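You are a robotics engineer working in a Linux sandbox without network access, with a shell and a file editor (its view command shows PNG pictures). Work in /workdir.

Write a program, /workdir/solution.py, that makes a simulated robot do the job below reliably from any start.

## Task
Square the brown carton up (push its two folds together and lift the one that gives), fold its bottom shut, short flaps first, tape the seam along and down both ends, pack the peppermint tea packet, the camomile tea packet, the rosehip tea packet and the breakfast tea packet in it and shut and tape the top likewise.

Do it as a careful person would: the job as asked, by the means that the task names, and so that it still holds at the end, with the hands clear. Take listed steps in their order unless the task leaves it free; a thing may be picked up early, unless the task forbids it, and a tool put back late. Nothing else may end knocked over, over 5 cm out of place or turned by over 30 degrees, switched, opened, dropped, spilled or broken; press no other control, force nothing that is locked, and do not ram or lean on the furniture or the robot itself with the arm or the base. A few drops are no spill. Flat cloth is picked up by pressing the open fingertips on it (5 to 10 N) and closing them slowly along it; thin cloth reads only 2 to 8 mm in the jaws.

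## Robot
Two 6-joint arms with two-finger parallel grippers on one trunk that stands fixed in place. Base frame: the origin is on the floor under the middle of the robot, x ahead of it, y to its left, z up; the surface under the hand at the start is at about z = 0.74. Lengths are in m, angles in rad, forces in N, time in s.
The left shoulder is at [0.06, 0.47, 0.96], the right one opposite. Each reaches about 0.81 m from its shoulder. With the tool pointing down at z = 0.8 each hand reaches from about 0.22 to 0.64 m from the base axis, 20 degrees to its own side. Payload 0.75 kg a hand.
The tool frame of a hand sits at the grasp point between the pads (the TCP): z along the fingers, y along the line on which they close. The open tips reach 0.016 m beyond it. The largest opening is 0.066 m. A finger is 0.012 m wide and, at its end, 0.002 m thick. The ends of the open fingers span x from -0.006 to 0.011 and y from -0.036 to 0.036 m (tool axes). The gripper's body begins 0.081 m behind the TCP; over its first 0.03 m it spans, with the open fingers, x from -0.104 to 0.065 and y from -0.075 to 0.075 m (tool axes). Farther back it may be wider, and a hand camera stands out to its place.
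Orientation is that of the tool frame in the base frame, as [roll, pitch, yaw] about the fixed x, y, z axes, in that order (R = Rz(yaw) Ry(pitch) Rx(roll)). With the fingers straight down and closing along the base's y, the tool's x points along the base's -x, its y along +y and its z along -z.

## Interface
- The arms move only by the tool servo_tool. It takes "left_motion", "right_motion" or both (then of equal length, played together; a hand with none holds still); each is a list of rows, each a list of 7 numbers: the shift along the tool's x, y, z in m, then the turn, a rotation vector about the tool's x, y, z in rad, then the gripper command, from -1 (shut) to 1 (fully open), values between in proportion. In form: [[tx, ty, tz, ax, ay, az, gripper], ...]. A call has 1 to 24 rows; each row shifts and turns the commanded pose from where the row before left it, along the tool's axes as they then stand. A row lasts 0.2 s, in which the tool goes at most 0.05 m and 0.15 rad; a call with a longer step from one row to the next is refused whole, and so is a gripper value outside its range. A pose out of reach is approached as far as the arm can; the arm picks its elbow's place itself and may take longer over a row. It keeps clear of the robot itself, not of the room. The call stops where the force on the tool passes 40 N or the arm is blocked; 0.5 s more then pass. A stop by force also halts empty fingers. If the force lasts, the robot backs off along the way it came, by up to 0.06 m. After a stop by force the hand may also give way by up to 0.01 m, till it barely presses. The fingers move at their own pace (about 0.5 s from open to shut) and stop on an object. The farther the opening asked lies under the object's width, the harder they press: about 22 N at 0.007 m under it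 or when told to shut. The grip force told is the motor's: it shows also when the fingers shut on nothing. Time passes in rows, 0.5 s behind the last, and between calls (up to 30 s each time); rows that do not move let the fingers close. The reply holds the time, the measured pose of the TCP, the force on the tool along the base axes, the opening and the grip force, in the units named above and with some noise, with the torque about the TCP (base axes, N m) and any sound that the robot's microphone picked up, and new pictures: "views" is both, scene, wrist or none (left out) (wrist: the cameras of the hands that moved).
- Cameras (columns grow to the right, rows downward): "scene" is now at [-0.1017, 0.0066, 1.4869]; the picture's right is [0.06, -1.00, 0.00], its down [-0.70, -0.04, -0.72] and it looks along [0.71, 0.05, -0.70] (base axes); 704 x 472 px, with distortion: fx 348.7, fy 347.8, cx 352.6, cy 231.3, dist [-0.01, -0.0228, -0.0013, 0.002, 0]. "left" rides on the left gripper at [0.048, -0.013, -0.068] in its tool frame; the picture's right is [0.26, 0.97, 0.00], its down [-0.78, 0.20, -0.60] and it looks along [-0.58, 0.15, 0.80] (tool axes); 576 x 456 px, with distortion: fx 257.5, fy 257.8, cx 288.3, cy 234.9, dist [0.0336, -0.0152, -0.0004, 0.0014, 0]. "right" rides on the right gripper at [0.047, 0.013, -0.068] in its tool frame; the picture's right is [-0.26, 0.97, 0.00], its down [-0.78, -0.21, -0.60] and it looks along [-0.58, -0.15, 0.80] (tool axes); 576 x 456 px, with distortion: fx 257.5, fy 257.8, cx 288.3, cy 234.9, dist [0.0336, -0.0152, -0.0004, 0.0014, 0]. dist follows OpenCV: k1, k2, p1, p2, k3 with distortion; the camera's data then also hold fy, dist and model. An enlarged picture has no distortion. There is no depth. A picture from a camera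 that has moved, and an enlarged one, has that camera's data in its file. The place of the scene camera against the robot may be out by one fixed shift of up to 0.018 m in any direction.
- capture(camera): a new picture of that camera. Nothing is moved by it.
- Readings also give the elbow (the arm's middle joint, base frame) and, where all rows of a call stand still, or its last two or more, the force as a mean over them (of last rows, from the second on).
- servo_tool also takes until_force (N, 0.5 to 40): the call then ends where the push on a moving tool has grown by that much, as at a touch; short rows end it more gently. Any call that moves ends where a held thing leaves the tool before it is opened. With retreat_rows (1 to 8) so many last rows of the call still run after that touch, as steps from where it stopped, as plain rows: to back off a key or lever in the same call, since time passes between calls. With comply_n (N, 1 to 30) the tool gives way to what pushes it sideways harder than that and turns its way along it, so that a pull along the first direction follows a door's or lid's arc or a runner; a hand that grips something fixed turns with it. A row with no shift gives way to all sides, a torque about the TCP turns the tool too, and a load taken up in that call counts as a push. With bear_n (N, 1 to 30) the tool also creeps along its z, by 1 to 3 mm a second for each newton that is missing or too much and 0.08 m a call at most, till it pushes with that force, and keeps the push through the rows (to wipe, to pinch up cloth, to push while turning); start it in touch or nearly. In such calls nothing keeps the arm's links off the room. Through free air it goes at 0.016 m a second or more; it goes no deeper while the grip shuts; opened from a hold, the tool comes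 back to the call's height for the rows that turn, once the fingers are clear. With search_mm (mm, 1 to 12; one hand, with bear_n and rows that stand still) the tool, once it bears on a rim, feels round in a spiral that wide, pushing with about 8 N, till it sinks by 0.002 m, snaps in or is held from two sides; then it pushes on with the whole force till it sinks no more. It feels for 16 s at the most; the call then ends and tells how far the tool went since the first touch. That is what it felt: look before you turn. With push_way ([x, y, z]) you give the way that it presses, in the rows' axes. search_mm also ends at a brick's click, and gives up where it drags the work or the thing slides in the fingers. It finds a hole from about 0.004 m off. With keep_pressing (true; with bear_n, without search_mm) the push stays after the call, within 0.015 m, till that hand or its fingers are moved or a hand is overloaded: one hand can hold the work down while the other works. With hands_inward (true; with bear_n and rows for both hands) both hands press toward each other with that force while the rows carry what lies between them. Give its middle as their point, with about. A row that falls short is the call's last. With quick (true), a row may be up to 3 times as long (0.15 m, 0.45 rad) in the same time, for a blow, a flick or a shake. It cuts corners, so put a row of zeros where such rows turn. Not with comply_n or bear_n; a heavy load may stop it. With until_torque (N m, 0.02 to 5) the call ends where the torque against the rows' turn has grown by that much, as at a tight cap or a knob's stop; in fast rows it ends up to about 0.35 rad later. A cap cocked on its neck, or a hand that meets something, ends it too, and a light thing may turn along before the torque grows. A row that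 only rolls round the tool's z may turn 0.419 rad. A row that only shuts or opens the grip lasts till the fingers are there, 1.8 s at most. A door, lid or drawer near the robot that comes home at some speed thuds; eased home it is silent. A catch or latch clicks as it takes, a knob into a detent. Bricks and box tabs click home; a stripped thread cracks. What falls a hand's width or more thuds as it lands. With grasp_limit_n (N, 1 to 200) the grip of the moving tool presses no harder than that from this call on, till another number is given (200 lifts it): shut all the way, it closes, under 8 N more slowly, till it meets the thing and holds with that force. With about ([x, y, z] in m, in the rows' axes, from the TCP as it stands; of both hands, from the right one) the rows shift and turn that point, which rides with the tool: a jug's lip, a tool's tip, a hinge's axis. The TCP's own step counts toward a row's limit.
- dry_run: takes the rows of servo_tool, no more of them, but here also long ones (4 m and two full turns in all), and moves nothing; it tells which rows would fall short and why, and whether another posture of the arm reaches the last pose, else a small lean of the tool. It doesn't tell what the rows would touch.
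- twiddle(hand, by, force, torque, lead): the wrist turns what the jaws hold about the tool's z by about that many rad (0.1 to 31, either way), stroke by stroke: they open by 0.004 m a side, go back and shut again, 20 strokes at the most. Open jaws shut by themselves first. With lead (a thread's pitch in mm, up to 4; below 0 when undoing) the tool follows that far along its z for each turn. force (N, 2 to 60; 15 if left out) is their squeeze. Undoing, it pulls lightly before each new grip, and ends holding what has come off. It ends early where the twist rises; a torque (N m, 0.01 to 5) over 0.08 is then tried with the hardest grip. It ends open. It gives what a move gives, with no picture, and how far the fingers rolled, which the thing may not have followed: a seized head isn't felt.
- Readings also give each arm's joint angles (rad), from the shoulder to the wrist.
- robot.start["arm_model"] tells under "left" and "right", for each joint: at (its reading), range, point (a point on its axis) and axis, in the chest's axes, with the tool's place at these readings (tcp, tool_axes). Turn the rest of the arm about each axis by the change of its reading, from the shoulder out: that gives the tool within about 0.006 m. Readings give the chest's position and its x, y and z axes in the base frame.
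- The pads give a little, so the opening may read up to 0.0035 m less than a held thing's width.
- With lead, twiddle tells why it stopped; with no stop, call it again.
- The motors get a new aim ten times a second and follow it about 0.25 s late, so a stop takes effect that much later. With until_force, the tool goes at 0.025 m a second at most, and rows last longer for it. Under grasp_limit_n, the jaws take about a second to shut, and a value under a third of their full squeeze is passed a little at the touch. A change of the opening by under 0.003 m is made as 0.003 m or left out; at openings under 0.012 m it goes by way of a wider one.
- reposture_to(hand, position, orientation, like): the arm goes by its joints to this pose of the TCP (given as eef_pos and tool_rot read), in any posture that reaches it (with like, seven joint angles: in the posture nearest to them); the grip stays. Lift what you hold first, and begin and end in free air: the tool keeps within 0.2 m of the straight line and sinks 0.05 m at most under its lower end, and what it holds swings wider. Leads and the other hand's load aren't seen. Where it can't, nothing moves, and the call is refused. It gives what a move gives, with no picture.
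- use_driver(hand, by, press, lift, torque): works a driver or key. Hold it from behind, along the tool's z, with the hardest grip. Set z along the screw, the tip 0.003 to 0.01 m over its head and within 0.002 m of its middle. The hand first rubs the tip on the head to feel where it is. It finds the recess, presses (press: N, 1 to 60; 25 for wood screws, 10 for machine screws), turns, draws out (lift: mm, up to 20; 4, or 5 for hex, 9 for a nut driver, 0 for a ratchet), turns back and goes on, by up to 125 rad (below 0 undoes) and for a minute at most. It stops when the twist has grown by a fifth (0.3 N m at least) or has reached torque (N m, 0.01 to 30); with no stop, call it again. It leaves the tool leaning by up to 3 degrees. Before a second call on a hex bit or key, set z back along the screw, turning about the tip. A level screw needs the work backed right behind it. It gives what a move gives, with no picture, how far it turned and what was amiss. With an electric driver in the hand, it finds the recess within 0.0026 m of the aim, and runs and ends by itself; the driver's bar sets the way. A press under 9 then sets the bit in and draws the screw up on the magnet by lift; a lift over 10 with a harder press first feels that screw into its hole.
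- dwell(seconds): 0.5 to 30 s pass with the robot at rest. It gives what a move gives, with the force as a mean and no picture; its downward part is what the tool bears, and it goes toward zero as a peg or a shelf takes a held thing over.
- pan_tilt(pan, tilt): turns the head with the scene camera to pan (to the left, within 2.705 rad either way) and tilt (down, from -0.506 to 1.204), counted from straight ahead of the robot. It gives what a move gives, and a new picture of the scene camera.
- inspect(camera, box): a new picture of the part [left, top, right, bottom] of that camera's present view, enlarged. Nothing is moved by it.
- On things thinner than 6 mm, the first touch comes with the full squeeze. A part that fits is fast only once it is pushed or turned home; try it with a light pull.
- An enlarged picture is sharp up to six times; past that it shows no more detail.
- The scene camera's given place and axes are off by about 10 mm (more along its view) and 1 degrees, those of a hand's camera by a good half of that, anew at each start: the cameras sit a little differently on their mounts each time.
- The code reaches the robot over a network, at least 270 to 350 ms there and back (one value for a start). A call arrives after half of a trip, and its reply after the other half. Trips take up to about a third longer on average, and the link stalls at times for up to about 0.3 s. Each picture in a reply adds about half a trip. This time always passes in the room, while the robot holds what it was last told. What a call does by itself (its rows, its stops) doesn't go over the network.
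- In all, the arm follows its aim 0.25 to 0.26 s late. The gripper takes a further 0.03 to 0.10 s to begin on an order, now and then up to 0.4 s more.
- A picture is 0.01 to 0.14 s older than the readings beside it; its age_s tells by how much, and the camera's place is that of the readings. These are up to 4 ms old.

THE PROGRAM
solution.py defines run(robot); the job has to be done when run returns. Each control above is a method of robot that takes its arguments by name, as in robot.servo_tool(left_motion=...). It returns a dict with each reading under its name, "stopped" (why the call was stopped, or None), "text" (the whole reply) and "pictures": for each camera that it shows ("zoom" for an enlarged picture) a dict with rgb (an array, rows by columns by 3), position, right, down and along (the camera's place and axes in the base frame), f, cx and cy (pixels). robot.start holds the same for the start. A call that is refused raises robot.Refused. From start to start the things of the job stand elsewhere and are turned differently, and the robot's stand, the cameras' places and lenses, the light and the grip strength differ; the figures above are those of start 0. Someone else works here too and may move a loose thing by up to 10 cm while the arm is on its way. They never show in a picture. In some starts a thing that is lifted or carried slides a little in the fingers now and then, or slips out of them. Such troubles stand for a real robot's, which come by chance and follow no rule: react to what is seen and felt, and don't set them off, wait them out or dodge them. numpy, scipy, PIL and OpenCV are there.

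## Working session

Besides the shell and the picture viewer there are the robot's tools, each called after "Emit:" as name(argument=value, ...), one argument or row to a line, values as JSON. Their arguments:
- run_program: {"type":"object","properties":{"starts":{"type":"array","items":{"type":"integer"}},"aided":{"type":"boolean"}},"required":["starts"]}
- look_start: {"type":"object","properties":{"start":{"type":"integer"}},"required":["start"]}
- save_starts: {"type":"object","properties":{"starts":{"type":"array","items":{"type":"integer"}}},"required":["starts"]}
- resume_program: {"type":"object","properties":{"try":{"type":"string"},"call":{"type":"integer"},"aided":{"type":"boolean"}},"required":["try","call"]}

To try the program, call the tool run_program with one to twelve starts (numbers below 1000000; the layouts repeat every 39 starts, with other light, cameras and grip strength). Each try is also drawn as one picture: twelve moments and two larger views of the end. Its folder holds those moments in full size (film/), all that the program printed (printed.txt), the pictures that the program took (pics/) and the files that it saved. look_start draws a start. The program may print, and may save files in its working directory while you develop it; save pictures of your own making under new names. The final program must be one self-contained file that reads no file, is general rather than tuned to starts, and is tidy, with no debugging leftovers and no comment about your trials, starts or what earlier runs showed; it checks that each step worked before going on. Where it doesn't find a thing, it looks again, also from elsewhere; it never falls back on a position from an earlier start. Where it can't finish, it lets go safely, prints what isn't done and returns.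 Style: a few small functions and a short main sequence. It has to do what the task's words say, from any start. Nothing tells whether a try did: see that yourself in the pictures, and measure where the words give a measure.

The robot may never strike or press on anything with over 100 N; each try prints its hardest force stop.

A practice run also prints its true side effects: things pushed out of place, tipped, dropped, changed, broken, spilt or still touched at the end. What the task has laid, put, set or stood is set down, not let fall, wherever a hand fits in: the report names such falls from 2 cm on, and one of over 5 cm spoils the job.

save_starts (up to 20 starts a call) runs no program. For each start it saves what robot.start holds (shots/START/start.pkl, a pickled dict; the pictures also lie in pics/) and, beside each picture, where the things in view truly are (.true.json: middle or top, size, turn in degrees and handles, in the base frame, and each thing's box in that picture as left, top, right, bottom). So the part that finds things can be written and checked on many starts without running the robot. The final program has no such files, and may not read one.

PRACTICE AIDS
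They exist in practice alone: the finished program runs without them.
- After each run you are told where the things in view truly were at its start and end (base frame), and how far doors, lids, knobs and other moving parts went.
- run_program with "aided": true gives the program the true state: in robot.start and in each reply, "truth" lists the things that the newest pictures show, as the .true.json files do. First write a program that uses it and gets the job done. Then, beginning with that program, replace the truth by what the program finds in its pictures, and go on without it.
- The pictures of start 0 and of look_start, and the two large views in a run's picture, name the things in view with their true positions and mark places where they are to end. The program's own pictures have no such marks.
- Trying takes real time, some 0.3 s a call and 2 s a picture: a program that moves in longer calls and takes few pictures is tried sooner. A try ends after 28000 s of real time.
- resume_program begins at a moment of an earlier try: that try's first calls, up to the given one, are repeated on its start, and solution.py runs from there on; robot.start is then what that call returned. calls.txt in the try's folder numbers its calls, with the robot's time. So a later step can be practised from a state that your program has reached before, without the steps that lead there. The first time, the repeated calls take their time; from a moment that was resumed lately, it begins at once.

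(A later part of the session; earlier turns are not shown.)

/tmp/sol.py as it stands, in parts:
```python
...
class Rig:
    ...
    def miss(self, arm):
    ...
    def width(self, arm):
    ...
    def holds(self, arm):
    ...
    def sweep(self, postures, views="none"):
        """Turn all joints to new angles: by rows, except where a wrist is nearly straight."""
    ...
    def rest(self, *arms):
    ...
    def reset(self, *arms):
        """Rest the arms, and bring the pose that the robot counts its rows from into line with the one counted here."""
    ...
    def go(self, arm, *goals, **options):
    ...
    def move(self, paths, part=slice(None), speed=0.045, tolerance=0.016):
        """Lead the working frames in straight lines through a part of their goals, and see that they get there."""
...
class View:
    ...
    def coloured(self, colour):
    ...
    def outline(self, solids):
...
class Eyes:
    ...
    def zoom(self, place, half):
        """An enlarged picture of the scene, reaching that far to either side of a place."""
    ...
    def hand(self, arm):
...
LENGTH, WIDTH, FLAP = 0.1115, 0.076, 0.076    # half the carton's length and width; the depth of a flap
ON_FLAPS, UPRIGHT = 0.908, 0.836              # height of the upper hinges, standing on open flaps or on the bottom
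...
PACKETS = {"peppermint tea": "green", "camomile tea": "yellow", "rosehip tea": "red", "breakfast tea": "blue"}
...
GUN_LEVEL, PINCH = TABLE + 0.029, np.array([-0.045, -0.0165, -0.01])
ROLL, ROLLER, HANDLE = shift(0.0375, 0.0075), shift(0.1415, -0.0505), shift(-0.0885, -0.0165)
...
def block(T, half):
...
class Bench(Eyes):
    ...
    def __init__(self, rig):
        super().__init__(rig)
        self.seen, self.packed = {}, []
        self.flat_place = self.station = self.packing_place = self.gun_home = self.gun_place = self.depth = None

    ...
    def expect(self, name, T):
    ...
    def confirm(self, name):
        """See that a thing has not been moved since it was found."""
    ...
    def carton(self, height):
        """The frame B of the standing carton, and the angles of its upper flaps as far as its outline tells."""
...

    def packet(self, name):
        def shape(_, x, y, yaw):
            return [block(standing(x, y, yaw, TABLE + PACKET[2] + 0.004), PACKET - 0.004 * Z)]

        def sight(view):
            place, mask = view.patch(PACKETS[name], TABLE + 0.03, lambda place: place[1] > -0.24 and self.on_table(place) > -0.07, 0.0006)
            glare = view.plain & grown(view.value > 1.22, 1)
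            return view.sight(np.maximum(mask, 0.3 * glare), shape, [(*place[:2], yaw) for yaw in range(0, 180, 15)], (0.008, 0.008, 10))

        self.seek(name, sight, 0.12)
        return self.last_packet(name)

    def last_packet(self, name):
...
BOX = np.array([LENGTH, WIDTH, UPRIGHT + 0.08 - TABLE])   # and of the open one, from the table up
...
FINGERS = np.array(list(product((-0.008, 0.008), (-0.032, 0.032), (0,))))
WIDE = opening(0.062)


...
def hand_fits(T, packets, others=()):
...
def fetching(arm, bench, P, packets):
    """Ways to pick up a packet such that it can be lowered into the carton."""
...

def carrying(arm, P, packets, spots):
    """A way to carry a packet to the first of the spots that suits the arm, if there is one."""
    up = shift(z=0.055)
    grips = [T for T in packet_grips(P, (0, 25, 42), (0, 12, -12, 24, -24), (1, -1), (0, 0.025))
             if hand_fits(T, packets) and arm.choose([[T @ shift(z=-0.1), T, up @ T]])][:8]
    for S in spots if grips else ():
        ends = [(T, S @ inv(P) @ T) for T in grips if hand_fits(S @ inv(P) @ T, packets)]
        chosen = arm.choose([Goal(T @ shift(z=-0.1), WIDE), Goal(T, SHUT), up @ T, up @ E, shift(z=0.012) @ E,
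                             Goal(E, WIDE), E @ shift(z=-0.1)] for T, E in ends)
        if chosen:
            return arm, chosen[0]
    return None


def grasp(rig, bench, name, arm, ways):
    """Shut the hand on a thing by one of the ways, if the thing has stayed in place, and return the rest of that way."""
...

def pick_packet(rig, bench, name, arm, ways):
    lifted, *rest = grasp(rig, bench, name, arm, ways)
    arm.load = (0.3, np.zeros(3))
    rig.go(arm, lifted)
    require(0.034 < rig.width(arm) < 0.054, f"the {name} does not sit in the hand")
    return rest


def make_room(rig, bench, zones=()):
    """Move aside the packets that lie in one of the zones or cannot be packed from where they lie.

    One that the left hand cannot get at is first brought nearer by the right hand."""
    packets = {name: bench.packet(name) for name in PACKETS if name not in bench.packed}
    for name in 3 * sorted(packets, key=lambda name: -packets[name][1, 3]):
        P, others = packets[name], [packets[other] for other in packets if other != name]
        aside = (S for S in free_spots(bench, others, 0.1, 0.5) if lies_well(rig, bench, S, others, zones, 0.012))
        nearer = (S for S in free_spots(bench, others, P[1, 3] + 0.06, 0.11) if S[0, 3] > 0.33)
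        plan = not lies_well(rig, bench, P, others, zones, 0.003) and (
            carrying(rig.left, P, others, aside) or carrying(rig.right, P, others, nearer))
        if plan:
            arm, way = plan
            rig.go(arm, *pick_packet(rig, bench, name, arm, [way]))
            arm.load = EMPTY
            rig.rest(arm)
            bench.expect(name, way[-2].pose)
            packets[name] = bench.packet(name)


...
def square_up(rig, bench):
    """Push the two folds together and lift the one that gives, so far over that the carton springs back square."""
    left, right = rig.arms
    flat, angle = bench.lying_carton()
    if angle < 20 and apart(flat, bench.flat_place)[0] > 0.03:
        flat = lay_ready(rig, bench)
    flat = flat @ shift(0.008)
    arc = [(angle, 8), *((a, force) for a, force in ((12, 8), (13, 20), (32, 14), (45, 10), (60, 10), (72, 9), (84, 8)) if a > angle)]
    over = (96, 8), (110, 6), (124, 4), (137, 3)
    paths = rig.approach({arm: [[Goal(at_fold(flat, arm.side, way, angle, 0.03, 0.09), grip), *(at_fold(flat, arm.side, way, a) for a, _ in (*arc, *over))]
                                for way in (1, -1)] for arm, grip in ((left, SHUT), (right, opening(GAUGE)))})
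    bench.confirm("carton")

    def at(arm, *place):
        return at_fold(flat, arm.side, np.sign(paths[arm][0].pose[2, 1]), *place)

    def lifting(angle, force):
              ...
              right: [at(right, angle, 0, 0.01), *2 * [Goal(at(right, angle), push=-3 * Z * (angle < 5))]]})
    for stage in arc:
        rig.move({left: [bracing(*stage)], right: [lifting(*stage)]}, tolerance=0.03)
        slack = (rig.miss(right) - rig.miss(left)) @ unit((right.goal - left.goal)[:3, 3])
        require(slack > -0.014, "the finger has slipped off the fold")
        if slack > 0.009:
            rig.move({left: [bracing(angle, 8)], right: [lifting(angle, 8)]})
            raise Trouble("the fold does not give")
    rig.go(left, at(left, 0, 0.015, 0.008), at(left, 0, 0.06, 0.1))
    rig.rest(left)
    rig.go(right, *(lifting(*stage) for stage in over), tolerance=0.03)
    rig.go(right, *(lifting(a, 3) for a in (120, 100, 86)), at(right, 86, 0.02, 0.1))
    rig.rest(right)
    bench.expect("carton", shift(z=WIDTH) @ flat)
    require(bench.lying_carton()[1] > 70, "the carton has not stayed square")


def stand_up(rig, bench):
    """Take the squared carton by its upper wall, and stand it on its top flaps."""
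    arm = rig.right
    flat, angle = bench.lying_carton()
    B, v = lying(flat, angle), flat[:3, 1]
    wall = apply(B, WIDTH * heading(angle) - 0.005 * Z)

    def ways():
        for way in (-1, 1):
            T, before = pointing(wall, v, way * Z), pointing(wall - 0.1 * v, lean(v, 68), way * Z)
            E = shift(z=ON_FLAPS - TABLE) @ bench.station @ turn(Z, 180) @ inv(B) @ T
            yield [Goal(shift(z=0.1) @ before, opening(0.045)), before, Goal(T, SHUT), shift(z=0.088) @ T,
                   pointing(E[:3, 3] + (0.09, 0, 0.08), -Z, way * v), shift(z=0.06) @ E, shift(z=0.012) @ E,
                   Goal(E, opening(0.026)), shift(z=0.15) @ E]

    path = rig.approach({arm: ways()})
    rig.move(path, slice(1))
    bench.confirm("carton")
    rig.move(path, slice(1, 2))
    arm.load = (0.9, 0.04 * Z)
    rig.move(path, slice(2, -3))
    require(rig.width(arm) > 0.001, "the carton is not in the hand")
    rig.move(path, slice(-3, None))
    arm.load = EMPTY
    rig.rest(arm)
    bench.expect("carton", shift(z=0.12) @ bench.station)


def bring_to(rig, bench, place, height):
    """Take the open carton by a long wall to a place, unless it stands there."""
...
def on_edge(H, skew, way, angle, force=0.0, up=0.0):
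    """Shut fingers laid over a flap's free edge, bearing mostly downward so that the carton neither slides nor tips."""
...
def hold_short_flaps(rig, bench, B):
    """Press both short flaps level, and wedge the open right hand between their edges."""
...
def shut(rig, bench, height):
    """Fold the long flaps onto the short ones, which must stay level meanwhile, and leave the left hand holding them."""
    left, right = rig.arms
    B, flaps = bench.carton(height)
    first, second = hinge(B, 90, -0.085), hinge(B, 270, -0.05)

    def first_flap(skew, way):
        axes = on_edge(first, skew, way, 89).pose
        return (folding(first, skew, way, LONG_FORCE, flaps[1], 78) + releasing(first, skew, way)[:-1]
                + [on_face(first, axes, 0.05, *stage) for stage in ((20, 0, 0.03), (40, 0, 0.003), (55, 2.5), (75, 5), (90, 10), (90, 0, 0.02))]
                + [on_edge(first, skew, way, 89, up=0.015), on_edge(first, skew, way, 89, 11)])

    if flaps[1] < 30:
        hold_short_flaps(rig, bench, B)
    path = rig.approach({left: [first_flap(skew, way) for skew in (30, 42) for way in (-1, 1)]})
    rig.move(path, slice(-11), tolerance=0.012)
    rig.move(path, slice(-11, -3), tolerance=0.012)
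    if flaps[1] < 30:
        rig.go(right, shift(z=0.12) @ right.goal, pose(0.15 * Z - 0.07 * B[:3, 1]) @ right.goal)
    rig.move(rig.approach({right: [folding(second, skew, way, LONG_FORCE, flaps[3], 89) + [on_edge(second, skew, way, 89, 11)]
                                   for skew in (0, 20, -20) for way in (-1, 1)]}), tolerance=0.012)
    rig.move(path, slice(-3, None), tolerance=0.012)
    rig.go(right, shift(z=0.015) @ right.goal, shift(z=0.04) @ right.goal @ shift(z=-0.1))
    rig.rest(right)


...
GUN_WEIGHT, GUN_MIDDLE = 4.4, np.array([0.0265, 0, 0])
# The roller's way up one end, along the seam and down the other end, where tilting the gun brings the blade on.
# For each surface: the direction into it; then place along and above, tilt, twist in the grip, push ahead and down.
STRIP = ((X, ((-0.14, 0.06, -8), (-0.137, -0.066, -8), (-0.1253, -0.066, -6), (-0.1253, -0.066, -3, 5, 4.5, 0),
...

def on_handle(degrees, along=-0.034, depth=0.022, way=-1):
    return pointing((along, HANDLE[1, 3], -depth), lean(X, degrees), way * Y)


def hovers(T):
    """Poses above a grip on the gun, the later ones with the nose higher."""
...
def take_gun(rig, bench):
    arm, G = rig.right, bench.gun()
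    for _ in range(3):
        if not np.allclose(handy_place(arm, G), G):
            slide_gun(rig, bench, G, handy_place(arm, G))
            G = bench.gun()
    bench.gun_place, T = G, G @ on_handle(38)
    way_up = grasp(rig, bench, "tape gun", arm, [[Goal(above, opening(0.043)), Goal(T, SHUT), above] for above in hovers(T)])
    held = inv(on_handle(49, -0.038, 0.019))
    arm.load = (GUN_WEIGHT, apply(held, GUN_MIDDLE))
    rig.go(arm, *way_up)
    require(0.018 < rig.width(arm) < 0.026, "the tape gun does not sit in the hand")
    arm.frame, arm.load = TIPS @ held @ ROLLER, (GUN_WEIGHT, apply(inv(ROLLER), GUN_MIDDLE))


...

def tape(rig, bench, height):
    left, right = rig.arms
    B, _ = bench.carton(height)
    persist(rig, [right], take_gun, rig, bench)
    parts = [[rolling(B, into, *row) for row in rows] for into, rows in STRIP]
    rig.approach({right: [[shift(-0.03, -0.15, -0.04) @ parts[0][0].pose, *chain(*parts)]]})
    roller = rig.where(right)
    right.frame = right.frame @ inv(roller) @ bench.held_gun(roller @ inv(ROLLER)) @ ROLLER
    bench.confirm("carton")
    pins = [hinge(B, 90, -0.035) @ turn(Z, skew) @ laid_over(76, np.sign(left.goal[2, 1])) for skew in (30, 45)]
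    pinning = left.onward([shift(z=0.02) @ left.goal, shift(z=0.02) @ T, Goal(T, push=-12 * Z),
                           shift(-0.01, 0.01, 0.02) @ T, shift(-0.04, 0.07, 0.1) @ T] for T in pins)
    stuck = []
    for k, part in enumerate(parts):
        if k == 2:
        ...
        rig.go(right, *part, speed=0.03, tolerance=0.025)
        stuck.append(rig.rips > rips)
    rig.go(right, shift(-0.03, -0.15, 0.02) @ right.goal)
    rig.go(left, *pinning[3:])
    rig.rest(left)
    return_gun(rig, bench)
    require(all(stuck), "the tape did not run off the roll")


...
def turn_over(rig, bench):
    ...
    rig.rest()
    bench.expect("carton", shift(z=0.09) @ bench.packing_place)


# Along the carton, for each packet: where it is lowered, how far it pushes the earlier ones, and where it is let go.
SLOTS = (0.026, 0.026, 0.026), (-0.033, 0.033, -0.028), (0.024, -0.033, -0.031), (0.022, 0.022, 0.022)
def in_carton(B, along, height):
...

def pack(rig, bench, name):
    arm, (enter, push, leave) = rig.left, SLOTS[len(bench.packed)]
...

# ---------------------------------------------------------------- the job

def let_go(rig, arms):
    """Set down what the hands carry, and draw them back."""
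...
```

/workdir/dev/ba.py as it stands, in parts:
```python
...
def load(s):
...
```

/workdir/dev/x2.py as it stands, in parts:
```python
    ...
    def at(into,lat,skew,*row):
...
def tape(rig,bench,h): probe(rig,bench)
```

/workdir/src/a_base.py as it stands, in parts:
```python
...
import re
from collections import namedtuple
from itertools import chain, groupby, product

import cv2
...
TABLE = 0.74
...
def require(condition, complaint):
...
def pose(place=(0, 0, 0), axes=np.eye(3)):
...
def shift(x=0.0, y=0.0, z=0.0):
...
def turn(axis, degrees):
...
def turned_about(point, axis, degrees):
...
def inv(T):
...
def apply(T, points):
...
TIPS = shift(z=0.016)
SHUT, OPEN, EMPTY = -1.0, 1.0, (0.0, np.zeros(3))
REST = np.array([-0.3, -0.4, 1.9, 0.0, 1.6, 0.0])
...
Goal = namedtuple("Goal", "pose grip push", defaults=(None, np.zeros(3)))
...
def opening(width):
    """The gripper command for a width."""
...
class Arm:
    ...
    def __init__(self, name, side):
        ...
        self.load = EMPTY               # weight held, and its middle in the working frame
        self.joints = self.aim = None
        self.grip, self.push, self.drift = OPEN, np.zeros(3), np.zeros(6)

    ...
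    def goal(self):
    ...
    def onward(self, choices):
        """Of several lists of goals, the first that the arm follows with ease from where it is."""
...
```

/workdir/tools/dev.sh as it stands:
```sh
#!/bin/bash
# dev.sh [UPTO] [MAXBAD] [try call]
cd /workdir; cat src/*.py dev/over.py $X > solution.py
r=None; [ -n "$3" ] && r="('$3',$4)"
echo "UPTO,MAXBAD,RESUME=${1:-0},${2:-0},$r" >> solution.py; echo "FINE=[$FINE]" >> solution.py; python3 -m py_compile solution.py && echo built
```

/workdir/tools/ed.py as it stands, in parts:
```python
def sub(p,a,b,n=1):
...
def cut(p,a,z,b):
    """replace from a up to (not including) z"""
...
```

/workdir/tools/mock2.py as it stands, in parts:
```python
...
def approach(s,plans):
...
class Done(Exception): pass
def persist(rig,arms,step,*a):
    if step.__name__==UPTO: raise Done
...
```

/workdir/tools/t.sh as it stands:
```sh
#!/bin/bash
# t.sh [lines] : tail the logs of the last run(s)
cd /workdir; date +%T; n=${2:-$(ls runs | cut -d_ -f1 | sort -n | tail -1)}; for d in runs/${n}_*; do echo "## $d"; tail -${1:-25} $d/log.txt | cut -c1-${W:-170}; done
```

Emit:
resume_program(
  try="062_start44",
  call=184,
  aided=true,
)

```text
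start 44: the program ran to its end; ended at 554 s after 55 calls; force stops 0; side effects: tea carton back bottom is still touched; tape gun is still touched; picture: runs/065_start44/film.png
truly, at the start (base frame, m): brown carton middle [0.383, -0.083, 0.742], turned -3.0 degrees; peppermint tea packet middle [0.292, 0.18, 0.759], turned -120.0 degrees; brown carton inside top [0.381, -0.125, 0.818], turned -3.0 degrees; camomile tea packet middle [0.42, 0.395, 0.759], turned -38.0 degrees; rosehip tea packet middle [0.413, 0.156, 0.759], turned 14.0 degrees; breakfast tea packet middle [0.58, 0.198, 0.759], turned 91.0 degrees; brown carton left wall middle [0.348, -0.081, 0.748], turned to 2.0 degrees (shut 90.0, open 0.0); brown carton left top flap middle [0.352, 0.001, 0.748], turned to 0.0 degrees (shut 90.0, open 0.0); brown carton left bottom flap middle [0.344, -0.164, 0.748], turned to 0.0 degrees (shut 90.0, open 0.0); brown carton front top flap middle [0.387, 0.003, 0.742], turned to 0.0 degrees (shut 90.0, open 0.0); brown carton front bottom flap middle [0.379, -0.169, 0.742], turned to 0.0 degrees (shut 90.0, open 0.0); brown carton back wall middle [0.533, -0.09, 0.751], turned to 178.0 degrees (shut 90.0, open 0.0); brown carton back top flap middle [0.537, -0.004, 0.751], turned to 0.0 degrees (shut 90.0, open 0.0); brown carton back bottom flap middle [0.529, -0.176, 0.751], turned to 0.0 degrees (shut 90.0, open 0.0); brown carton right top flap middle [0.572, -0.009, 0.744], turned to -0.0 degrees (shut 90.0, open 0.0)
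truly, at the end (base frame, m): brown carton middle [0.431, -0.055, 0.864], turned 141.0 degrees; peppermint tea packet middle [0.377, 0.449, 0.759], turned 90.0 degrees; brown carton inside top [0.382, -0.114, 0.906], turned 141.0 degrees; camomile tea packet middle [0.301, 0.345, 0.759], turned 91.0 degrees; rosehip tea packet middle [0.453, 0.462, 0.759], turned -90.0 degrees; breakfast tea packet middle [0.58, 0.198, 0.759], turned 91.0 degrees; brown carton right bottom flap middle [0.322, -0.066, 0.908], turned to 90.0 degrees (shut 90.0, open 0.0); brown carton right wall middle [0.293, -0.041, 0.864], turned to 87.4 degrees (shut 90.0, open 0.0); brown carton back bottom flap middle [0.353, -0.14, 0.912], turned to 90.3 degrees (shut 90.0, open 0.0); brown carton front bottom flap middle [0.407, -0.084, 0.913], turned to 88.4 degrees (shut 90.0, open 0.0); red tape gun middle [0.47, -0.127, 1.087], turned -103.0 degrees; brown carton back wall middle [0.328, -0.169, 0.864], turned to 92.6 degrees (shut 90.0, open 0.0); brown carton right top flap middle [0.293, -0.041, 0.781], turned to -0.0 degrees (shut 90.0, open 0.0); brown carton left bottom flap middle [0.437, -0.158, 0.908], turned to 90.0 degrees (shut 90.0, open 0.0); brown carton back top flap middle [0.328, -0.17, 0.778], turned to -0.8 degrees (shut 90.0, open 0.0); brown carton left wall middle [0.466, -0.183, 0.864], turned to 87.4 degrees (shut 90.0, open 0.0)
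truly, parts that move: brown carton left wall turns from 90 (shut) to 0 (open) degrees: 2 at the start, 2 to 87.4 on the way, 87.4 at the end; brown carton left top flap turns from 90 (shut) to 0 (open) degrees: 0 at the start, 0 to 0 on the way, 0 at the end; brown carton left bottom flap turns from 90 (shut) to 0 (open) degrees: 0 at the start, 0 to 90 on the way, 90 at the end; brown carton front top flap turns from 90 (shut) to 0 (open) degrees: 0 at the start, 0 to 0 on the way, 0 at the end; brown carton front bottom flap turns from 90 (shut) to 0 (open) degrees: 0 at the start, 0 to 88.4 on the way, 88.4 at the end; brown carton back wall turns from 90 (shut) to 0 (open) degrees: 178 at the start, 92.6 to 178 on the way, 92.6 at the end; brown carton back top flap turns from 90 (shut) to 0 (open) degrees: 0 at the start, -2.3 to 0 on the way, -0.8 at the end; brown carton back bottom flap turns from 90 (shut) to 0 (open) degrees: 0 at the start, 0 to 90.3 on the way, 90.3 at the end
```

```bash
cd /workdir && W=400 tools/t.sh 20
```

```text
06:56:32
## runs/065_start44
=== 8 seal (0.908,) call 184 t=458.6
[185] L r:498,-195,976 e=-2,-1,1 w=22 F=-8,-3,-9 | box 433,-56,864,140.0,t90 bb90 bt-2 bw93 fb88 lb90 lw87 rb90 rw87
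   [188] >> ['heard: rip']
far skew 4 (122,-23,-31 s4) (122,-13,-30 s4) RIP 
   [206] >> ['heard: rip']
far skew 4 (126,54,-20 s4) (128,49,-15 s4) (126,41,-14 s5) (126,33,-15 s5) (126,27,-15 s5) (124,23,-13 s5) (124,18,-13 s5) (124,18,-13 s5) (123,17,-12 s5) RIP 
[208] L r:459,-181,947 e=0,0,-3 w=22 F=8,3,-1 | box 431,-55,864,141.0,t90 bb90 bw93 fb88 lb90 lw87 rb90 rw87
   [217] >> ['heard: rip']
top skew 4 (112,-31,13 s9) (109,-24,15 s8) (108,-19,16 s8) (104,-12,19 s9) (106,-4,18 s9) RIP 
top skew -8 (79,-27,17 s-3) (79,-26,18 s-4) (77,-21,18 s-4) (75,-21,19 s-6) (76,-17,19 s-6) (72,-18,19 s-9) (74,-18,19 s-10) (71,-18,19 s-12) (69,-16,19 s-13)
   [237] >> ['heard: snap, rip']
top skew -8 (44,11,21 s-14) RIP 
END 239
```

```bash
cd /workdir
cat tools/ed.py; FINE=4 tools/dev.sh 5 0 061_start13 87; grep -n -A14 "=== 4" runs/061_start13/log.txt | cut -c1-170
```

```text
def sub(p,a,b,n=1):
    p={'a':'src/a_base.py','b':'src/b_rig.py','c':'src/c_vision.py','d':'src/d_things.py','e':'src/e_steps.py'}.get(p,p)
    s=open(p).read(); assert s.count(a)>=1,(p,a); assert n!=1 or s.count(a)==1,('many',p,a); open(p,'w').write(s.replace(a,b))
def cut(p,a,z,b):
    """replace from a up to (not including) z"""
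    p={'a':'src/a_base.py','b':'src/b_rig.py','c':'src/c_vision.py','d':'src/d_things.py','e':'src/e_steps.py'}.get(p,p)
    s=open(p).read(); i=s.index(a); j=s.index(z,i+1) if z else len(s); open(p,'w').write(s[:i]+b+s[j:])
built
32:=== 4 square_up () call 87 t=224.1
33-[88] see lying_carton  392,-181,-92 2  box 386,-181,742,-93.0,t0 bw178
34-[95] L941 l:392,-80,742 e=-3,-2,1 w=0 F=-6,15,7 r:382,-455,744 e=0,-1,0 w=8 F=-7,-2,8 | box 386,-190,742,-92.0,t0 bw178 lw2
35-[96] L944 l:394,-81,743 e=-2,-2,2 w=0 F=1,9,4 r:383,-455,744 e=1,-1,0 w=8 F=-5,-9,4 | box 388,-191,742,-92.0,t0 bw178 lw2
36-[97] L944 l:394,-81,743 e=-1,-2,2 w=0 F=1,10,5 r:383,-453,770 e=1,-2,-1 w=8 F=3,-11,-3 | box 388,-191,746,-92.0,t2 bw174 lw6
37-[98] L944 l:395,-81,743 e=-0,-2,2 w=0 F=-4,25,6 r:382,-451,774 e=0,-1,1 w=7 F=1,-21,-1 | box 388,-191,742,-93.0,t0 bw167 lw13
38-[99] L944 l:395,-81,743 e=-0,-2,2 w=0 F=-1,14,3 r:383,-432,819 e=0,-2,-0 w=8 F=2,-13,2 | box 388,-191,742,-92.0,t0 bw148 lw32
39-[100] L944 l:395,-80,742 e=-1,-2,1 w=0 F=-1,9,4 r:384,-411,847 e=0,-2,0 w=10 F=4,-8,2 | box 388,-192,742,-93.0,t0 bw134 lw46
40-[101] L944 l:395,-80,742 e=-1,-2,1 w=0 F=-2,10,4 r:385,-379,871 e=0,-1,0 w=10 F=-1,-6,3 | box 388,-192,742,-93.0,t0 bw118 lw62
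41-[102] L944 l:395,-79,740 e=-1,-1,-1 w=0 F=-3,7,4 r:386,-350,883 e=0,-1,-1 w=10 F=-2,-5,4 | box 388,-192,742,-93.0,t0 bw107 lw73
42-[103] L944 l:395,-79,741 e=-1,-1,-0 w=0 F=-4,7,3 r:387,-320,889 e=0,-2,-1 w=10 F=-1,-2,3 | box 388,-192,742,-93.0,t0 bw95 lw85
43-[104] L950 l:398,-17,836 e=0,-0,-5 w=0 F=5,-6,-4 
44-[109] L952 r:390,-195,839 e=-1,-4,-4 w=10 F=-4,-2,2 | box 390,-146,742,-93.0,t0 bw146 lw34
45-[111] L953 r:386,-334,991 e=0,0,1 w=10 F=-0,0,-3 
46-[113] see lying_carton  394,-144,-93 38  box 390,-146,742,-93.0,t0 bw146
```

Emit:
resume_program(
  try="061_start13",
  call=87,
  aided=true,
)

```text
start 13: the program ran to its end; ended at 295 s after 35 calls; force stops 0; side effects: none; picture: runs/066_start13/film.png
truly, at the start (base frame, m): brown carton middle [0.403, -0.193, 0.742], turned -118.0 degrees; peppermint tea packet middle [0.236, -0.035, 0.759], turned -79.0 degrees; brown carton inside top [0.365, -0.173, 0.818], turned -118.0 degrees; camomile tea packet middle [0.303, 0.117, 0.759], turned -74.0 degrees; rosehip tea packet middle [0.432, 0.059, 0.759], turned -105.0 degrees; breakfast tea packet middle [0.572, 0.086, 0.759], turned -20.0 degrees; brown carton back top flap middle [0.409, -0.366, 0.751], turned to 0.0 degrees (shut 90.0, open 0.0); brown carton back wall middle [0.333, -0.325, 0.751], turned to 178.0 degrees (shut 90.0, open 0.0); brown carton front top flap middle [0.479, -0.233, 0.742], turned to 0.0 degrees (shut 90.0, open 0.0); brown carton left top flap middle [0.492, -0.2, 0.748], turned to 0.0 degrees (shut 90.0, open 0.0); brown carton left wall middle [0.419, -0.162, 0.748], turned to 2.0 degrees (shut 90.0, open 0.0); brown carton back bottom flap middle [0.256, -0.285, 0.751], turned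 to 0.0 degrees (shut 90.0, open 0.0); brown carton front bottom flap middle [0.326, -0.152, 0.742], turned to 0.0 degrees (shut 90.0, open 0.0); brown carton left bottom flap middle [0.346, -0.123, 0.748], turned to 0.0 degrees (shut 90.0, open 0.0); leaflet middle [0.717, -0.232, 0.873], turned -86.0 degrees; red tape gun middle [0.49, -0.6, 0.769], turned 7.0 degrees
truly, at the end (base frame, m): brown carton middle [0.388, -0.144, 0.742], turned -92.0 degrees; peppermint tea packet middle [0.418, 0.266, 0.759], turned -90.0 degrees; brown carton inside top [0.346, -0.142, 0.818], turned -92.0 degrees; camomile tea packet middle [0.269, 0.25, 0.759], turned 90.0 degrees; rosehip tea packet middle [0.329, 0.142, 0.759], turned 90.0 degrees; breakfast tea packet middle [0.345, 0.26, 0.759], turned -90.0 degrees; brown carton right bottom flap middle [0.3, -0.313, 0.786], turned to 0.0 degrees (shut 90.0, open 0.0); brown carton back bottom flap middle [0.297, -0.262, 0.833], turned to 0.0 degrees (shut 90.0, open 0.0); brown carton right wall middle [0.382, -0.316, 0.786], turned to 35.6 degrees (shut 90.0, open 0.0); brown carton back wall middle [0.384, -0.265, 0.833], turned to 144.4 degrees (shut 90.0, open 0.0); red tape gun middle [0.49, -0.6, 0.769], turned 7.0 degrees; brown carton right top flap middle [0.464, -0.318, 0.786], turned to -0.0 degrees (shut 90.0, open 0.0); brown carton back top flap middle [0.47, -0.268, 0.833], turned to 0.0 degrees (shut 90.0, open 0.0)
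truly, parts that move: brown carton back top flap turns from 90 (shut) to 0 (open) degrees: 0 at the start, 0 to 0 on the way, 0 at the end; brown carton back wall turns from 90 (shut) to 0 (open) degrees: 178 at the start, 94 to 178 on the way, 144.4 at the end; brown carton front top flap turns from 90 (shut) to 0 (open) degrees: 0 at the start, 0 to 0.1 on the way, 0.1 at the end; brown carton left top flap turns from 90 (shut) to 0 (open) degrees: 0 at the start, 0 to 0 on the way, 0 at the end; brown carton left wall turns from 90 (shut) to 0 (open) degrees: 2 at the start, 2 to 86 on the way, 35.6 at the end; brown carton back bottom flap turns from 90 (shut) to 0 (open) degrees: 0 at the start, 0 to 0 on the way, 0 at the end; brown carton front bottom flap turns from 90 (shut) to 0 (open) degrees: 0 at the start, 0 to 0.1 on the way, 0.1 at the end; brown carton left bottom flap turns from 90 (shut) to 0 (open) degrees: 0 at the start, 0 to 0 on the way, 0 at the end
```

```bash
cd /workdir && W=170 tools/t.sh 24
```

```text
07:06:37
## runs/066_start13
[96] L963 l:398,-60,747 e=2,-1,5 w=0 F=-5,5,4 r:381,-454,745 e=-1,-1,0 w=9 F=-9,-4,13 
[97] L963 l:391,-81,742 e=-4,-2,1 w=0 F=-7,14,8 r:381,-455,744 e=-1,-1,-1 w=7 F=-7,-4,12 | box 385,-191,742,-92.0,t0 bw178 lw2
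[98] L966 l:391,-81,743 e=-5,-3,2 w=0 F=-3,13,6 r:381,-455,744 e=-1,-2,-0 w=7 F=-4,-11,6 
[99] L966 l:393,-82,743 e=-3,-3,2 w=0 F=-2,10,4 r:381,-453,770 e=-1,-3,-0 w=8 F=3,-11,-4 | box 386,-192,744,-93.0,t1 bw171 lw9
[100] L966 l:392,-82,743 e=-3,-3,2 w=0 F=-5,27,7 r:380,-451,774 e=-2,-1,1 w=6 F=0,-20,0 | box 386,-192,742,-93.0,t0 bw167 lw13
[101] L966 l:393,-82,743 e=-2,-3,2 w=0 F=-2,15,5 r:383,-433,819 e=-0,-2,-0 w=8 F=3,-14,2 | box 386,-192,742,-92.0,t0 bw148 lw32
[102] L966 l:393,-81,742 e=-3,-2,1 w=0 F=-2,12,4 r:383,-412,847 e=-0,-2,0 w=9 F=3,-9,3 | box 386,-192,742,-92.0,t0 bw134 lw46
[103] L966 l:393,-81,741 e=-3,-2,-0 w=0 F=-1,8,3 r:385,-377,872 e=0,1,2 w=10 F=1,-6,3 | box 386,-193,742,-93.0,t0 bw118 lw63
[104] L966 l:393,-80,740 e=-2,-1,-1 w=0 F=-1,4,2 r:385,-350,884 e=-0,-1,0 w=10 F=-2,-4,3 | box 387,-192,742,-93.0,t0 bw107 lw73
[105] L966 l:394,-80,741 e=-2,-2,-0 w=0 F=-2,4,4 r:387,-319,889 e=-0,-1,-1 w=10 F=0,-3,3 | box 386,-193,742,-93.0,t0 bw94 lw86
[106] L972 l:397,-62,745 e=1,1,-4 w=0 F=6,-7,-4 
[107] L972 l:397,-15,839 e=-1,2,-2 w=0 F=5,-4,-3 
[112] L974 r:383,-288,881 e=-5,-2,-9 w=10 F=-6,-1,0 | box 388,-144,742,-92.0,t0 bw144 lw36
[113] L974 r:385,-254,875 e=-4,-3,-7 w=10 F=-5,-2,0 
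[114] L974 r:389,-220,860 e=-2,-3,-5 w=10 F=-5,-1,0 
[115] L974 r:391,-195,840 e=-1,-4,-3 w=10 F=-4,-1,1 
[116] L975 r:390,-229,867 e=-0,-2,-4 w=10 F=5,1,-2 
[117] L975 r:386,-275,886 e=-2,1,-2 w=10 F=4,1,-2 
[118] L975 r:386,-309,889 e=-1,4,-2 w=10 F=6,1,-2 
[119] L975 r:386,-332,990 e=-0,2,-1 w=10 F=0,1,-4 
[121] see lying_carton  393,-143,-92 38  box 388,-144,742,-92.0,t0 bw144
TROUBLE at [1440, 978, 25]
Trouble('the carton has not stayed square')
END 122
```

```bash
cd /workdir && grep -n "=== \|see carton" runs/058_start0/log.txt runs/057_start0/log.txt runs/060_start0/log.txt | cut -c1-120 | head; ls runs/060_start0/*.jpg; f=$(ls runs/060_start0/fit*.jpg | head -1); cp $f /tmp/a.jpg
```

```text
runs/058_start0/log.txt:1:=== 8 seal (0.908,) call 122 t=325.7
runs/058_start0/log.txt:2:[123] see carton  387,-119,-40 (40, 0, 40, 0)  box 431,-63,864,140.0,t90 bw93 lb36
runs/058_start0/log.txt:12:[141] see carton  386,-122,-39 (90, 90, 90, 90)  box 432,-66,864,140.0,t90 bb90 bt2 bw93 fb89
runs/058_start0/log.txt:33:=== 9 make_room () call 172 t=490.0
runs/058_start0/log.txt:38:=== 10 turn_over () call 176 t=490.0
runs/058_start0/log.txt:39:[177] see carton  386,-119,-38 (90, 90, 90, 90)  box 430,-62,864,141.0,t90 bb90 bw93 lb90
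runs/057_start0/log.txt:1:=== 9 exper () call 172 t=489.8
runs/060_start0/log.txt:1:=== 10 turn_over () call 176 t=492.5
runs/060_start0/log.txt:2:[177] see carton  386,-119,-38 (90, 90, 90, 90)  box 430,-62,864,141.0,t90 bb90 bw93 lb90
runs/060_start0/log.txt:17:=== 11 pack ('peppermint tea',) call 201 t=552.3
runs/060_start0/fit177_ok.jpg
```

View /tmp/a.jpg

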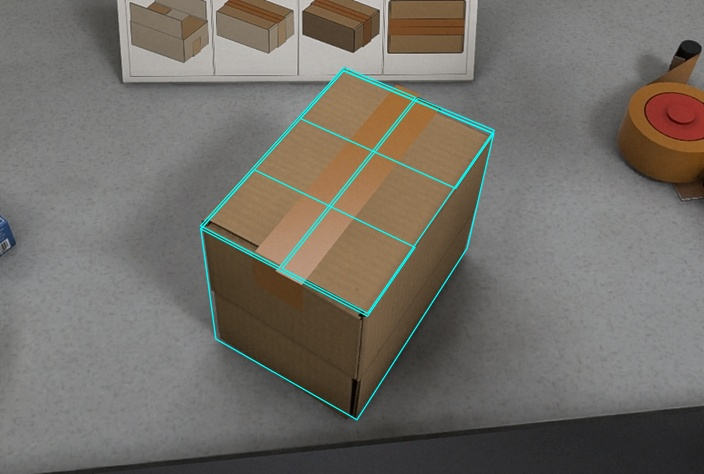

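```bash
cd /workdir && cat > /tmp/e.py <<'EOF'
exec(open('tools/ed.py').read())
sub('a',"from collections import namedtuple\n","from collections import namedtuple\nfrom contextlib import suppress\n")
sub('b',"        self.joints = self.aim = None\n","        self.haven = None               # the posture from which to set that down if a step fails\n        self.joints = self.aim = None\n")
# square up: the left hand leaves while the right one goes on
sub('e',"""    rig.go(left, at(left, 0, 0.015, 0.008), at(left, 0, 0.06, 0.1))
""","""    rig.move({left: [at(left, 0, 0.015, 0.008), at(left, 0, 0.06, 0.1)], right: [lifting(90, 8), lifting(100, 8)]}, speed=0.08, tolerance=0.03)
""")
sub('e',"over = (96, 8), (110, 6), (124, 4), (137, 3)","over = (110, 6), (124, 4), (137, 3)")
# lifting
cut('e',"def pick_packet(","def make_room(",'''def pick_up(rig, bench, name, arm, ways, load=PACKET_LOAD, widths=(0.034, 0.054)):
    lifted, *rest = grasp(rig, bench, name, arm, ways)
    arm.load = load
    rig.go(arm, lifted)
    arm.haven = arm.joints
    require(widths[0] < rig.width(arm) < widths[1], f"the {name} does not sit in the hand")
    return rest


''')
sub('e',"pick_packet(","pick_up(",0)
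sub('e',"WIDE = opening(0.062)\n","WIDE, PACKET_LOAD = opening(0.062), (0.3, np.zeros(3))\n")
sub('e','''    way_up = grasp(rig, bench, "tape gun", arm, [[Goal(above, opening(0.043)), Goal(T, SHUT), above] for above in hovers(T)])
    held = inv(on_handle(49, -0.038, 0.019))
    arm.load = (GUN_WEIGHT, apply(held, GUN_MIDDLE))
    rig.go(arm, *way_up)
    require(0.018 < rig.width(arm) < 0.026, "the tape gun does not sit in the hand")
''','''    held = inv(on_handle(49, -0.038, 0.019))
    pick_up(rig, bench, "tape gun", arm, [[Goal(above, opening(0.043)), Goal(T, SHUT), above] for above in hovers(T)],
            (GUN_WEIGHT, apply(held, GUN_MIDDLE)), (0.018, 0.026))
''')
# the standing carton as an obstacle
sub('e',"def carrying(arm, P, packets, spots):","def carrying(arm, bench, P, packets, spots):")
sub('e',"             if hand_fits(T, packets) and arm.choose","             if hand_fits(T, packets, bench.obstacles) and arm.choose")
sub('e',"if hand_fits(S @ inv(P) @ T, packets)]","if hand_fits(S @ inv(P) @ T, packets, bench.obstacles)]")
sub('e',"carrying(rig.left, P, others, aside) or carrying(rig.right, P, others, nearer))","carrying(rig.left, bench, P, others, aside) or carrying(rig.right, bench, P, others, nearer))")
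sub('e',"if S[0, 3] > 0.33)\n","if S[0, 3] > 0.33 and not bench.obstacles)\n")
sub('e','''    bench.expect("carton", shift(z=0.12) @ bench.station)
''','''    bench.expect("carton", shift(z=0.12) @ bench.station)
    bench.obstacles = [(bench.station, BOX)]
''')
sub('e','''    bench.expect("carton", shift(z=0.09) @ bench.packing_place)
''','''    bench.expect("carton", shift(z=0.09) @ bench.packing_place)
    bench.obstacles = [(bench.packing_place, BOX)]
''')
sub('d',"self.seen, self.packed = {}, []","self.seen, self.packed, self.taped, self.obstacles = {}, [], set(), []")
# taping
cut('e',"# For each surface: the direction into it","def on_handle(",'''# Each row: place along and above, tilt, twist in the grip, push ahead and down.
STRIP = (((-0.14, 0.06, -8), (-0.137, -0.06, -8), (-0.1245, -0.06, -6), (-0.1245, -0.06, -4, 5, 4.5, 0),
          (-0.1245, -0.045, -4, 5, 4.5, -1), (-0.1245, -0.009, -4, 5, 4.5, -1), (-0.13, -0.005, -3, 2), (-0.13, 0.028, 0, 1)),
         ((-0.104, 0.028, 5), (-0.104, 0.012, 5, 0, 0, 6), (-0.03, 0.012, 10, 0, 1.5, 7)),
         ((0.105, 0.012, 25, 0, 1.5, 7), (0.105, 0.024, 30)),
         ((0.135, 0.024, 58), (0.135, -0.012, 58, -2), (0.1245, -0.012, 57, -2), (0.1245, -0.012, 55, -6, -4.5, 1.5),
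          (0.1245, -0.028, 55, -6, -4.5, 2.5), (0.1245, -0.066, 55, -6, -4.5, 2.5), (0.1245, -0.06, 33, -4, -2, 0),
          (0.15, -0.03, 35), (0.15, 0.04, 20), (0, 0.07, 0)))


def rolling(B, along, above, tilt, twist=0, ahead=0, down=0):
    seam = B @ shift(z=0.006) @ turn(Z, 180)
    T = seam @ pose((along, 0, above), np.c_[-Z, -X, Y]) @ turn(Z, tilt) @ turned_about(apply(inv(ROLLER), PINCH), Z, -twist)
    return Goal(T, push=ahead * seam[:3, 0] - down * Z)


''')
sub('e',"[[rolling(B, into, *row) for row in rows] for into, rows in STRIP]","[[rolling(B, *row) for row in rows] for rows in STRIP]")
sub('e','''def tape(rig, bench, height):
''','''def tape(rig, bench, height):
    """Roll a strip on, listening to it rip off the roll. Once it holds the flaps, the left hand makes way and steadies the carton."""
''')
sub('e',"    stuck = []\n","")
sub('e',"        stuck.append(rig.rips > rips)\n",'''        require(rig.rips > rips or (height, k) in bench.taped, "the tape does not run off the roll")
        bench.taped.add((height, k))
''')
sub('e','''    require(all(stuck), "the tape did not run off the roll")
''','')
sub('e','''    tape(rig, bench, height)

''','''    tape(rig, bench, height)
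    require(bench.shows_tape(height), "the tape does not cover the seam")

''')
sub('d','''    def packet(self, name):
''','''    def shows_tape(self, height):
        """Whether the flaps lie level, and all along the seam and down the near end the colour differs from the card beside it."""
        B, flaps = self.carton(height)
        view = self.zoom(B[:3, 3], 0.2)
        places = [*((x, 0, 0.006) for x in np.linspace(-0.095, 0.095, 11)), (-LENGTH, 0, -0.022)]
        pixels = view.pixels(apply(B, np.array(places)[:, None] + np.outer((-0.012, 0.012, -0.045, 0.045), Y)))
        colours = cv2.remap(cv2.blur(view.rgb, (7, 7)), pixels.astype(np.float32), None, cv2.INTER_LINEAR)
        return flaps[1] == 90 and np.abs(colours[:, :2].sum(1) / colours[:, 2:].sum(1) - 1).max(1).min() > 0.06

    def shows_inside(self, name, B):
        """Whether a packet's colour shows in the open carton, to the head or else to the left hand."""
        def shown(view):
            opening_seen = view.outline([block(B @ shift(z=FLAP), (LENGTH - 0.01, WIDTH - 0.01, 0))]) > 0
            return opening_seen.any() and (view.coloured(PACKETS[name]) & ~view.coloured("card"))[opening_seen].mean() > 0.015

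        return shown(self.zoom(B[:3, 3], 0.2)) or shown(self.hand(self.rig.left))

    def packet(self, name):
''')
# shutting flaps that the tape already holds
cut('e',"    if flaps[1] < 30:\n        hold_short_flaps","    rig.move(path, slice(-11), tolerance",'''    options = list(product((30, 42), (-1, 1)))
    if flaps[1] == 90:
        return rig.move(rig.approach({left: [[on_edge(first, *option, 89, up=0.07), *first_flap(*option)[-2:]] for option in options]}))
    if flaps[1] < 30:
        hold_short_flaps(rig, bench, B)
    path = rig.approach({left: [first_flap(*option) for option in options]})
''')
cut('e',"def let_go(","def persist(",'''def set_down(rig, arm):
    """Lower what a hand holds, over the place that it came from, till it stands."""
    if arm.haven is not None:
        with suppress(Trouble):
            rig.go(arm, shift(z=0.05) @ arm.goal)
        rig.sweep({arm: arm.haven})
    while rig.miss(arm)[2] < 0.008 and arm.goal[2, 3] > TABLE + 0.01:
        rig.go(arm, shift(z=-0.01) @ arm.goal, tolerance=1)


def let_go(rig, arms):
    """Set down what the hands carry, and draw them back."""
    for arm in arms[::-1]:
        arm.frame = TIPS
        with suppress(Trouble):
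            if arm.load[0] and rig.holds(arm):
                set_down(rig, arm)
        arm.load, arm.haven = EMPTY, None
        with suppress(Trouble):
            if not np.allclose(arm.joints, REST, atol=0.1):
                rig.go(arm, Goal(arm.goal, opening(rig.width(arm) + 0.018) if rig.holds(arm) else None), tolerance=1)
                rig.go(arm, *arm.onward([shift(z=up) @ arm.goal @ shift(z=up - 0.13)] for up in (0.02, 0.07, 0.13)), tolerance=1)
    rig.reset(*arms)


''')
sub('e',"    arm.load = (0.9, 0.04 * Z)\n","    arm.load, arm.haven = (0.9, 0.04 * Z), None\n")
cut('e',"def pack(","# ---------------------------------------------------------------- the job",'''def put_in(rig, bench, name, B):
    arm, (enter, push, leave) = rig.left, SLOTS[len(bench.packed)]
    make_room(rig, bench)
    others = [bench.last_packet(other) for other in PACKETS if other not in (name, *bench.packed)]
    rig.go(arm, *pick_up(rig, bench, name, arm, fetching(arm, bench, bench.last_packet(name), others)))
    path = rig.approach({arm: [[in_carton(B, enter, 0.99), in_carton(B, enter, 0.85), in_carton(B, enter, 0.8), in_carton(B, push, 0.8),
                                in_carton(B, leave, 0.8), Goal(in_carton(B, leave, 0.795), opening(0.057)), in_carton(B, leave, 0.85),
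                                in_carton(B, 0, 0.99)]]})
    require(rig.holds(arm), f"the {name} has slipped out")
    bench.confirm("carton")
    rig.move(path, slice(1), tolerance=0.012)
    arm.haven = None
    rig.move(path, slice(1, 2), tolerance=0.012)
    rig.move(path, slice(2, None))
    arm.load = EMPTY


def pack(rig, bench, name):
    """Put a packet into the carton, unless it has got there already."""
    B = bring_to(rig, bench, bench.packing_place, UPRIGHT)
    rig.approach({rig.left: [[in_carton(B, 0, 0.99)]]})
    if not bench.shows_inside(name, B):
        rig.rest(rig.left)
        put_in(rig, bench, name, B)
        require(bench.shows_inside(name, B), f"the {name} does not show in the carton")
    rig.rest(rig.left)
    bench.packed.append(name)


''')
EOF
python3 /tmp/e.py; cat tools/mock2.py | head -70; grep -n "=== 1[0-5]" runs/059_start0/log.txt
```

```text
import os,sys,builtins,traceback,pickle,time,glob
os.environ['OMP_NUM_THREADS']=os.environ['OPENBLAS_NUM_THREADS']='1'
os.chdir('/workdir'); SRC=''.join(open(f).read() for f in sorted(glob.glob('src/*.py'))); open('/tmp/sol.py','w').write(SRC)
exec(compile(SRC,'/tmp/sol.py','exec')); SH=dict(globals()); exec(open('dev/shapes.py').read().replace('d=0.008','d=0.014'),SH)
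LAY=pickle.load(open('dev/layouts.pkl','rb')); GUNS={11:(.43,-.42,0),24:(.47,-.55,5),31:(.5,-.45,0)}
CHECK=os.environ.get('CHECK','1')=='1'; UPTO=os.environ.get('UPTO'); W={}
class Fake:
    class Refused(Exception): pass
    def __init__(s,n): s.t=0; s.start=pickle.load(open(f'shots/{n}/start.pkl','rb'))
    def __getattr__(s,n):
        def f(**k): s.t+=0.9+0.2*len(k.get('left_motion',k.get('right_motion',[]))); return dict(s.start,text='rip',stopped=None)
        return f
_rd=Rig.readings; Rig.readings=lambda s,a:(_rd(s,a) if a.joints is None else a.joints-a.offsets)
Rig.width=lambda s,a: 0.046 if a.load[0]==.3 else (0.022 if W['step'] in('seal','take_gun') else 0.002) if a.grip==SHUT else (a.grip+1)*.033
def note(k,v,lim):
    if v<lim: ln=[f.lineno for f in traceback.extract_stack() if f.filename=='/tmp/sol.py' and f.name not in('go','move','reposture','drive','sweep','approach','rest','reset','pick_packet','grasp')][-1]; key=(W['step'],k); W['bad'][key]=min(W['bad'].get(key,(9e9,0)),(round(v*1000),ln))
_dr=Rig.drive
def drive(s,states,views='none'):
    sweep=sys._getframe(1).f_code.co_name=='sweep'; n=len(next(iter(states.values()))); ap,bg=SH['arm_pts'],SH['boxgap']
    L=s.right if s.right.load[0]==.3 or (W['held'] and W['held'][2] is s.right) else s.left
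    if L.load[0]==.3 and L.grip==SHUT and not W['held'] and W['P']:
        k=min(W['P'],key=lambda k:np.linalg.norm((W['P'][k]-L.goal)[:3,3])); W['held']=(k,inv(L.goal)@W['P'].pop(k),L)
    elif L.grip!=SHUT and W['held']:
        k,T,_=W['held']; W['held']=None
        if W['step']!='pack': W['P'][k]=L.goal@T; W['log'].append(f"{k[:3]}{'R'*(L.side<0)}>({W['P'][k][0,3]:.2f},{W['P'][k][1,3]:.2f})t{np.degrees(np.arccos(min(1,-L.goal[2,2]))):.0f}")
    if W['step']=='lay_ready' and s.right in states:
        on=[s.right.tool(q) for q,p in states[s.right] if p[2]<-5.9]
        if on: W['flat']=on[-1]@inv(on[0])@W['flat']; W['log'].append('drag%d'%len(states))
    for k in range(0,n,2) if CHECK else ():
        P={a:ap(a,states[a][k][0] if a in states else a.joints,a.grip) for a in s.arms}
        if not any(np.allclose(a.joints,REST) and a not in states for a in s.arms): 
            g=SH['gap'](*P.values()); note('arms',g,.012)
            if g<.025 and os.environ.get('ARMS'):
                (p,r),(q,t)=P.values(); d=np.linalg.norm(p[:,None]-q,axis=2)-r[:,None]-t; i,j=np.unravel_index(d.argmin(),d.shape); TL,TR=[a.tool(states[a][k][0] if a in states else a.joints) for a in s.arms]
                builtins.print([f.lineno for f in traceback.extract_stack() if f.filename=='/tmp/sol.py'][2:4],round(g*1000),'L',(apply(inv(TL),p[i])*1000).round(),'R',(apply(inv(TR),q[j])*1000).round(),'box',(apply(inv(W['box']),p[i])*1000).round() if W['box'] is not None else '')
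        if W['step']=='stand_up' and s.right.load[0] and s.right.grip==SHUT:
            W.setdefault('inh',inv(s.right.tool(s.right.joints))@lying(W['flat'],83)); Q=apply(s.right.tool(states[s.right][k][0])@W['inh'],SH['boxpts']((-.113,-.078,-.16),(.113,.078,.08))); P[s.right]=np.vstack([P[s.right][0],Q]),np.r_[P[s.right][1],np.zeros(len(Q))]
        for a in states:
            h=a.name[0]+'_'; A=P[a]; note(h+'table',(A[0][:,2]-A[1])[16:].min()-TABLE+.045*(a.load[0]>3 and not sweep),.001); note(h+'board',bg(A,np.eye(4),(-1,-1,0),(.19,1,.833)),.006)
            if W['leaf'] is not None: note(h+'leaf',bg(A,W['leaf'],(0,-.21,0),(.01,.21,.303)),.015)
            if a.load[0]<1.5 and (sweep or W['step'] not in('seal','take_gun')): note(h+'gun',min(bg(A,W['G'],(-.015,-.045,-.03),(.09,.06,.03)),bg(A,W['G'],(-.155,-.03,-.03),(0,0,.02)),bg(A,W['G'],(0,-.063,-.03),(.154,0,.03))),.01)
            if W['P']: note(h+'packet',min(bg((A[0][80*(not sweep):],A[1][80*(not sweep):]),p,-PACKET,PACKET) for p in W['P'].values()),.003)
            if sweep and W['box'] is not None and W['step']!='stand_up': note(h+'box',bg(A,W['box'],(-.113,-.078,-.1),(.113,.078,.006 if W['shut'] else .08)),.01)
            if W['step']=='pack': note('tube',min(bg(A,*b) for b in SH['panels'](W['box'],(0,)*4).values()),.003)
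    for a in states:
        Q=np.array([a.joints]+[q for q,_ in states[a]])
        if not sweep: note(a.name[0]+'_j5',np.abs(Q[:,4]).min(),.15)
        elif Q[0,4]*Q[-1,4]<0: W['cross']+=1
    return _dr(s,states,views)
Rig.drive=drive
def calibrate(rig,b): rig.reset(*rig.arms); b.table=W['table']
def seen(b,n,T): W['pics']+=1; b.seen[n]=Sighting(None,(T[0,3],T[1,3],yaw_of(T)),T[:3,3],None); return T
Bench.gun=lambda b:seen(b,'tape gun',W['G']); Bench.packet=lambda b,n:seen(b,n,W['P'][n]); Bench.held_gun=lambda b,e:e
def pic(*a,**k): W['pics']+=1; return True
Bench.confirm=Bench.hand=Bench.taped=Bench.in_carton=pic
def lc(b,*a):
    seen(b,'carton',W['flat']); W['nl']=W.get('nl',0)+(W['step']=='square_up'); return W['flat'],83 if W['nl']>1 else 2
Bench.lying_carton=lc
_ex=Bench.expect
def ex(b,n,T):
    if n=='carton': W['at']=T; W['shut']=False
Bench.expect=ex
def ca(b,h):
    W['box']=seen(b,'carton',pose((*W['at'][:2,3],h),W['at'][:3,:3])); W['shut']=sys._getframe(1).f_code.co_name in('tape','turn_over'); return W['box'],(90,)*4 if W['shut'] else (0,)*4
Bench.carton=ca
_ap=Rig.approach
def approach(s,plans):
    plans={a:list(c) for a,c in plans.items()}
    for a,cs in plans.items():
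        if os.environ.get('WHY') and (not a.choose(cs) or os.environ['WHY']==W['step']):
1:=== 10 turn_over () call 176 t=492.5
7:=== 11 pack ('peppermint tea',) call 188 t=540.5
19:=== 12 pack ('camomile tea',) call 215 t=600.9
28:=== 13 pack ('rosehip tea',) call 231 t=636.3
37:=== 14 pack ('breakfast tea',) call 247 t=672.6
46:=== 15 bend_short_flap (0.836, 0) call 263 t=708.5Traceback (most recent call last):
  File "/tmp/e.py", line 3, in <module>
    sub('b',"        self.joints = self.aim = None\n","        self.haven = None               # the posture from which to set that down if a step fails\n        self.joints = self.aim = None\n")
    ~~~^^^^^^^^^^^^^^^^^^^^^^^^^^^^^^^^^^^^^^^^^^^^^^^^^^^^^^^^^^^^^^^^^^^^^^^^^^^^^^^^^^^^^^^^^^^^^^^^^^^^^^^^^^^^^^^^^^^^^^^^^^^^^^^^^^^^^^^^^^^^^^^^^^^^^^^^^^^^^^^^^^^^^^^^^^^^^^^^^^^^^^^^^^^^
  File "<string>", line 3, in sub
AssertionError: ('src/b_rig.py', '        self.joints = self.aim = None\n')
```

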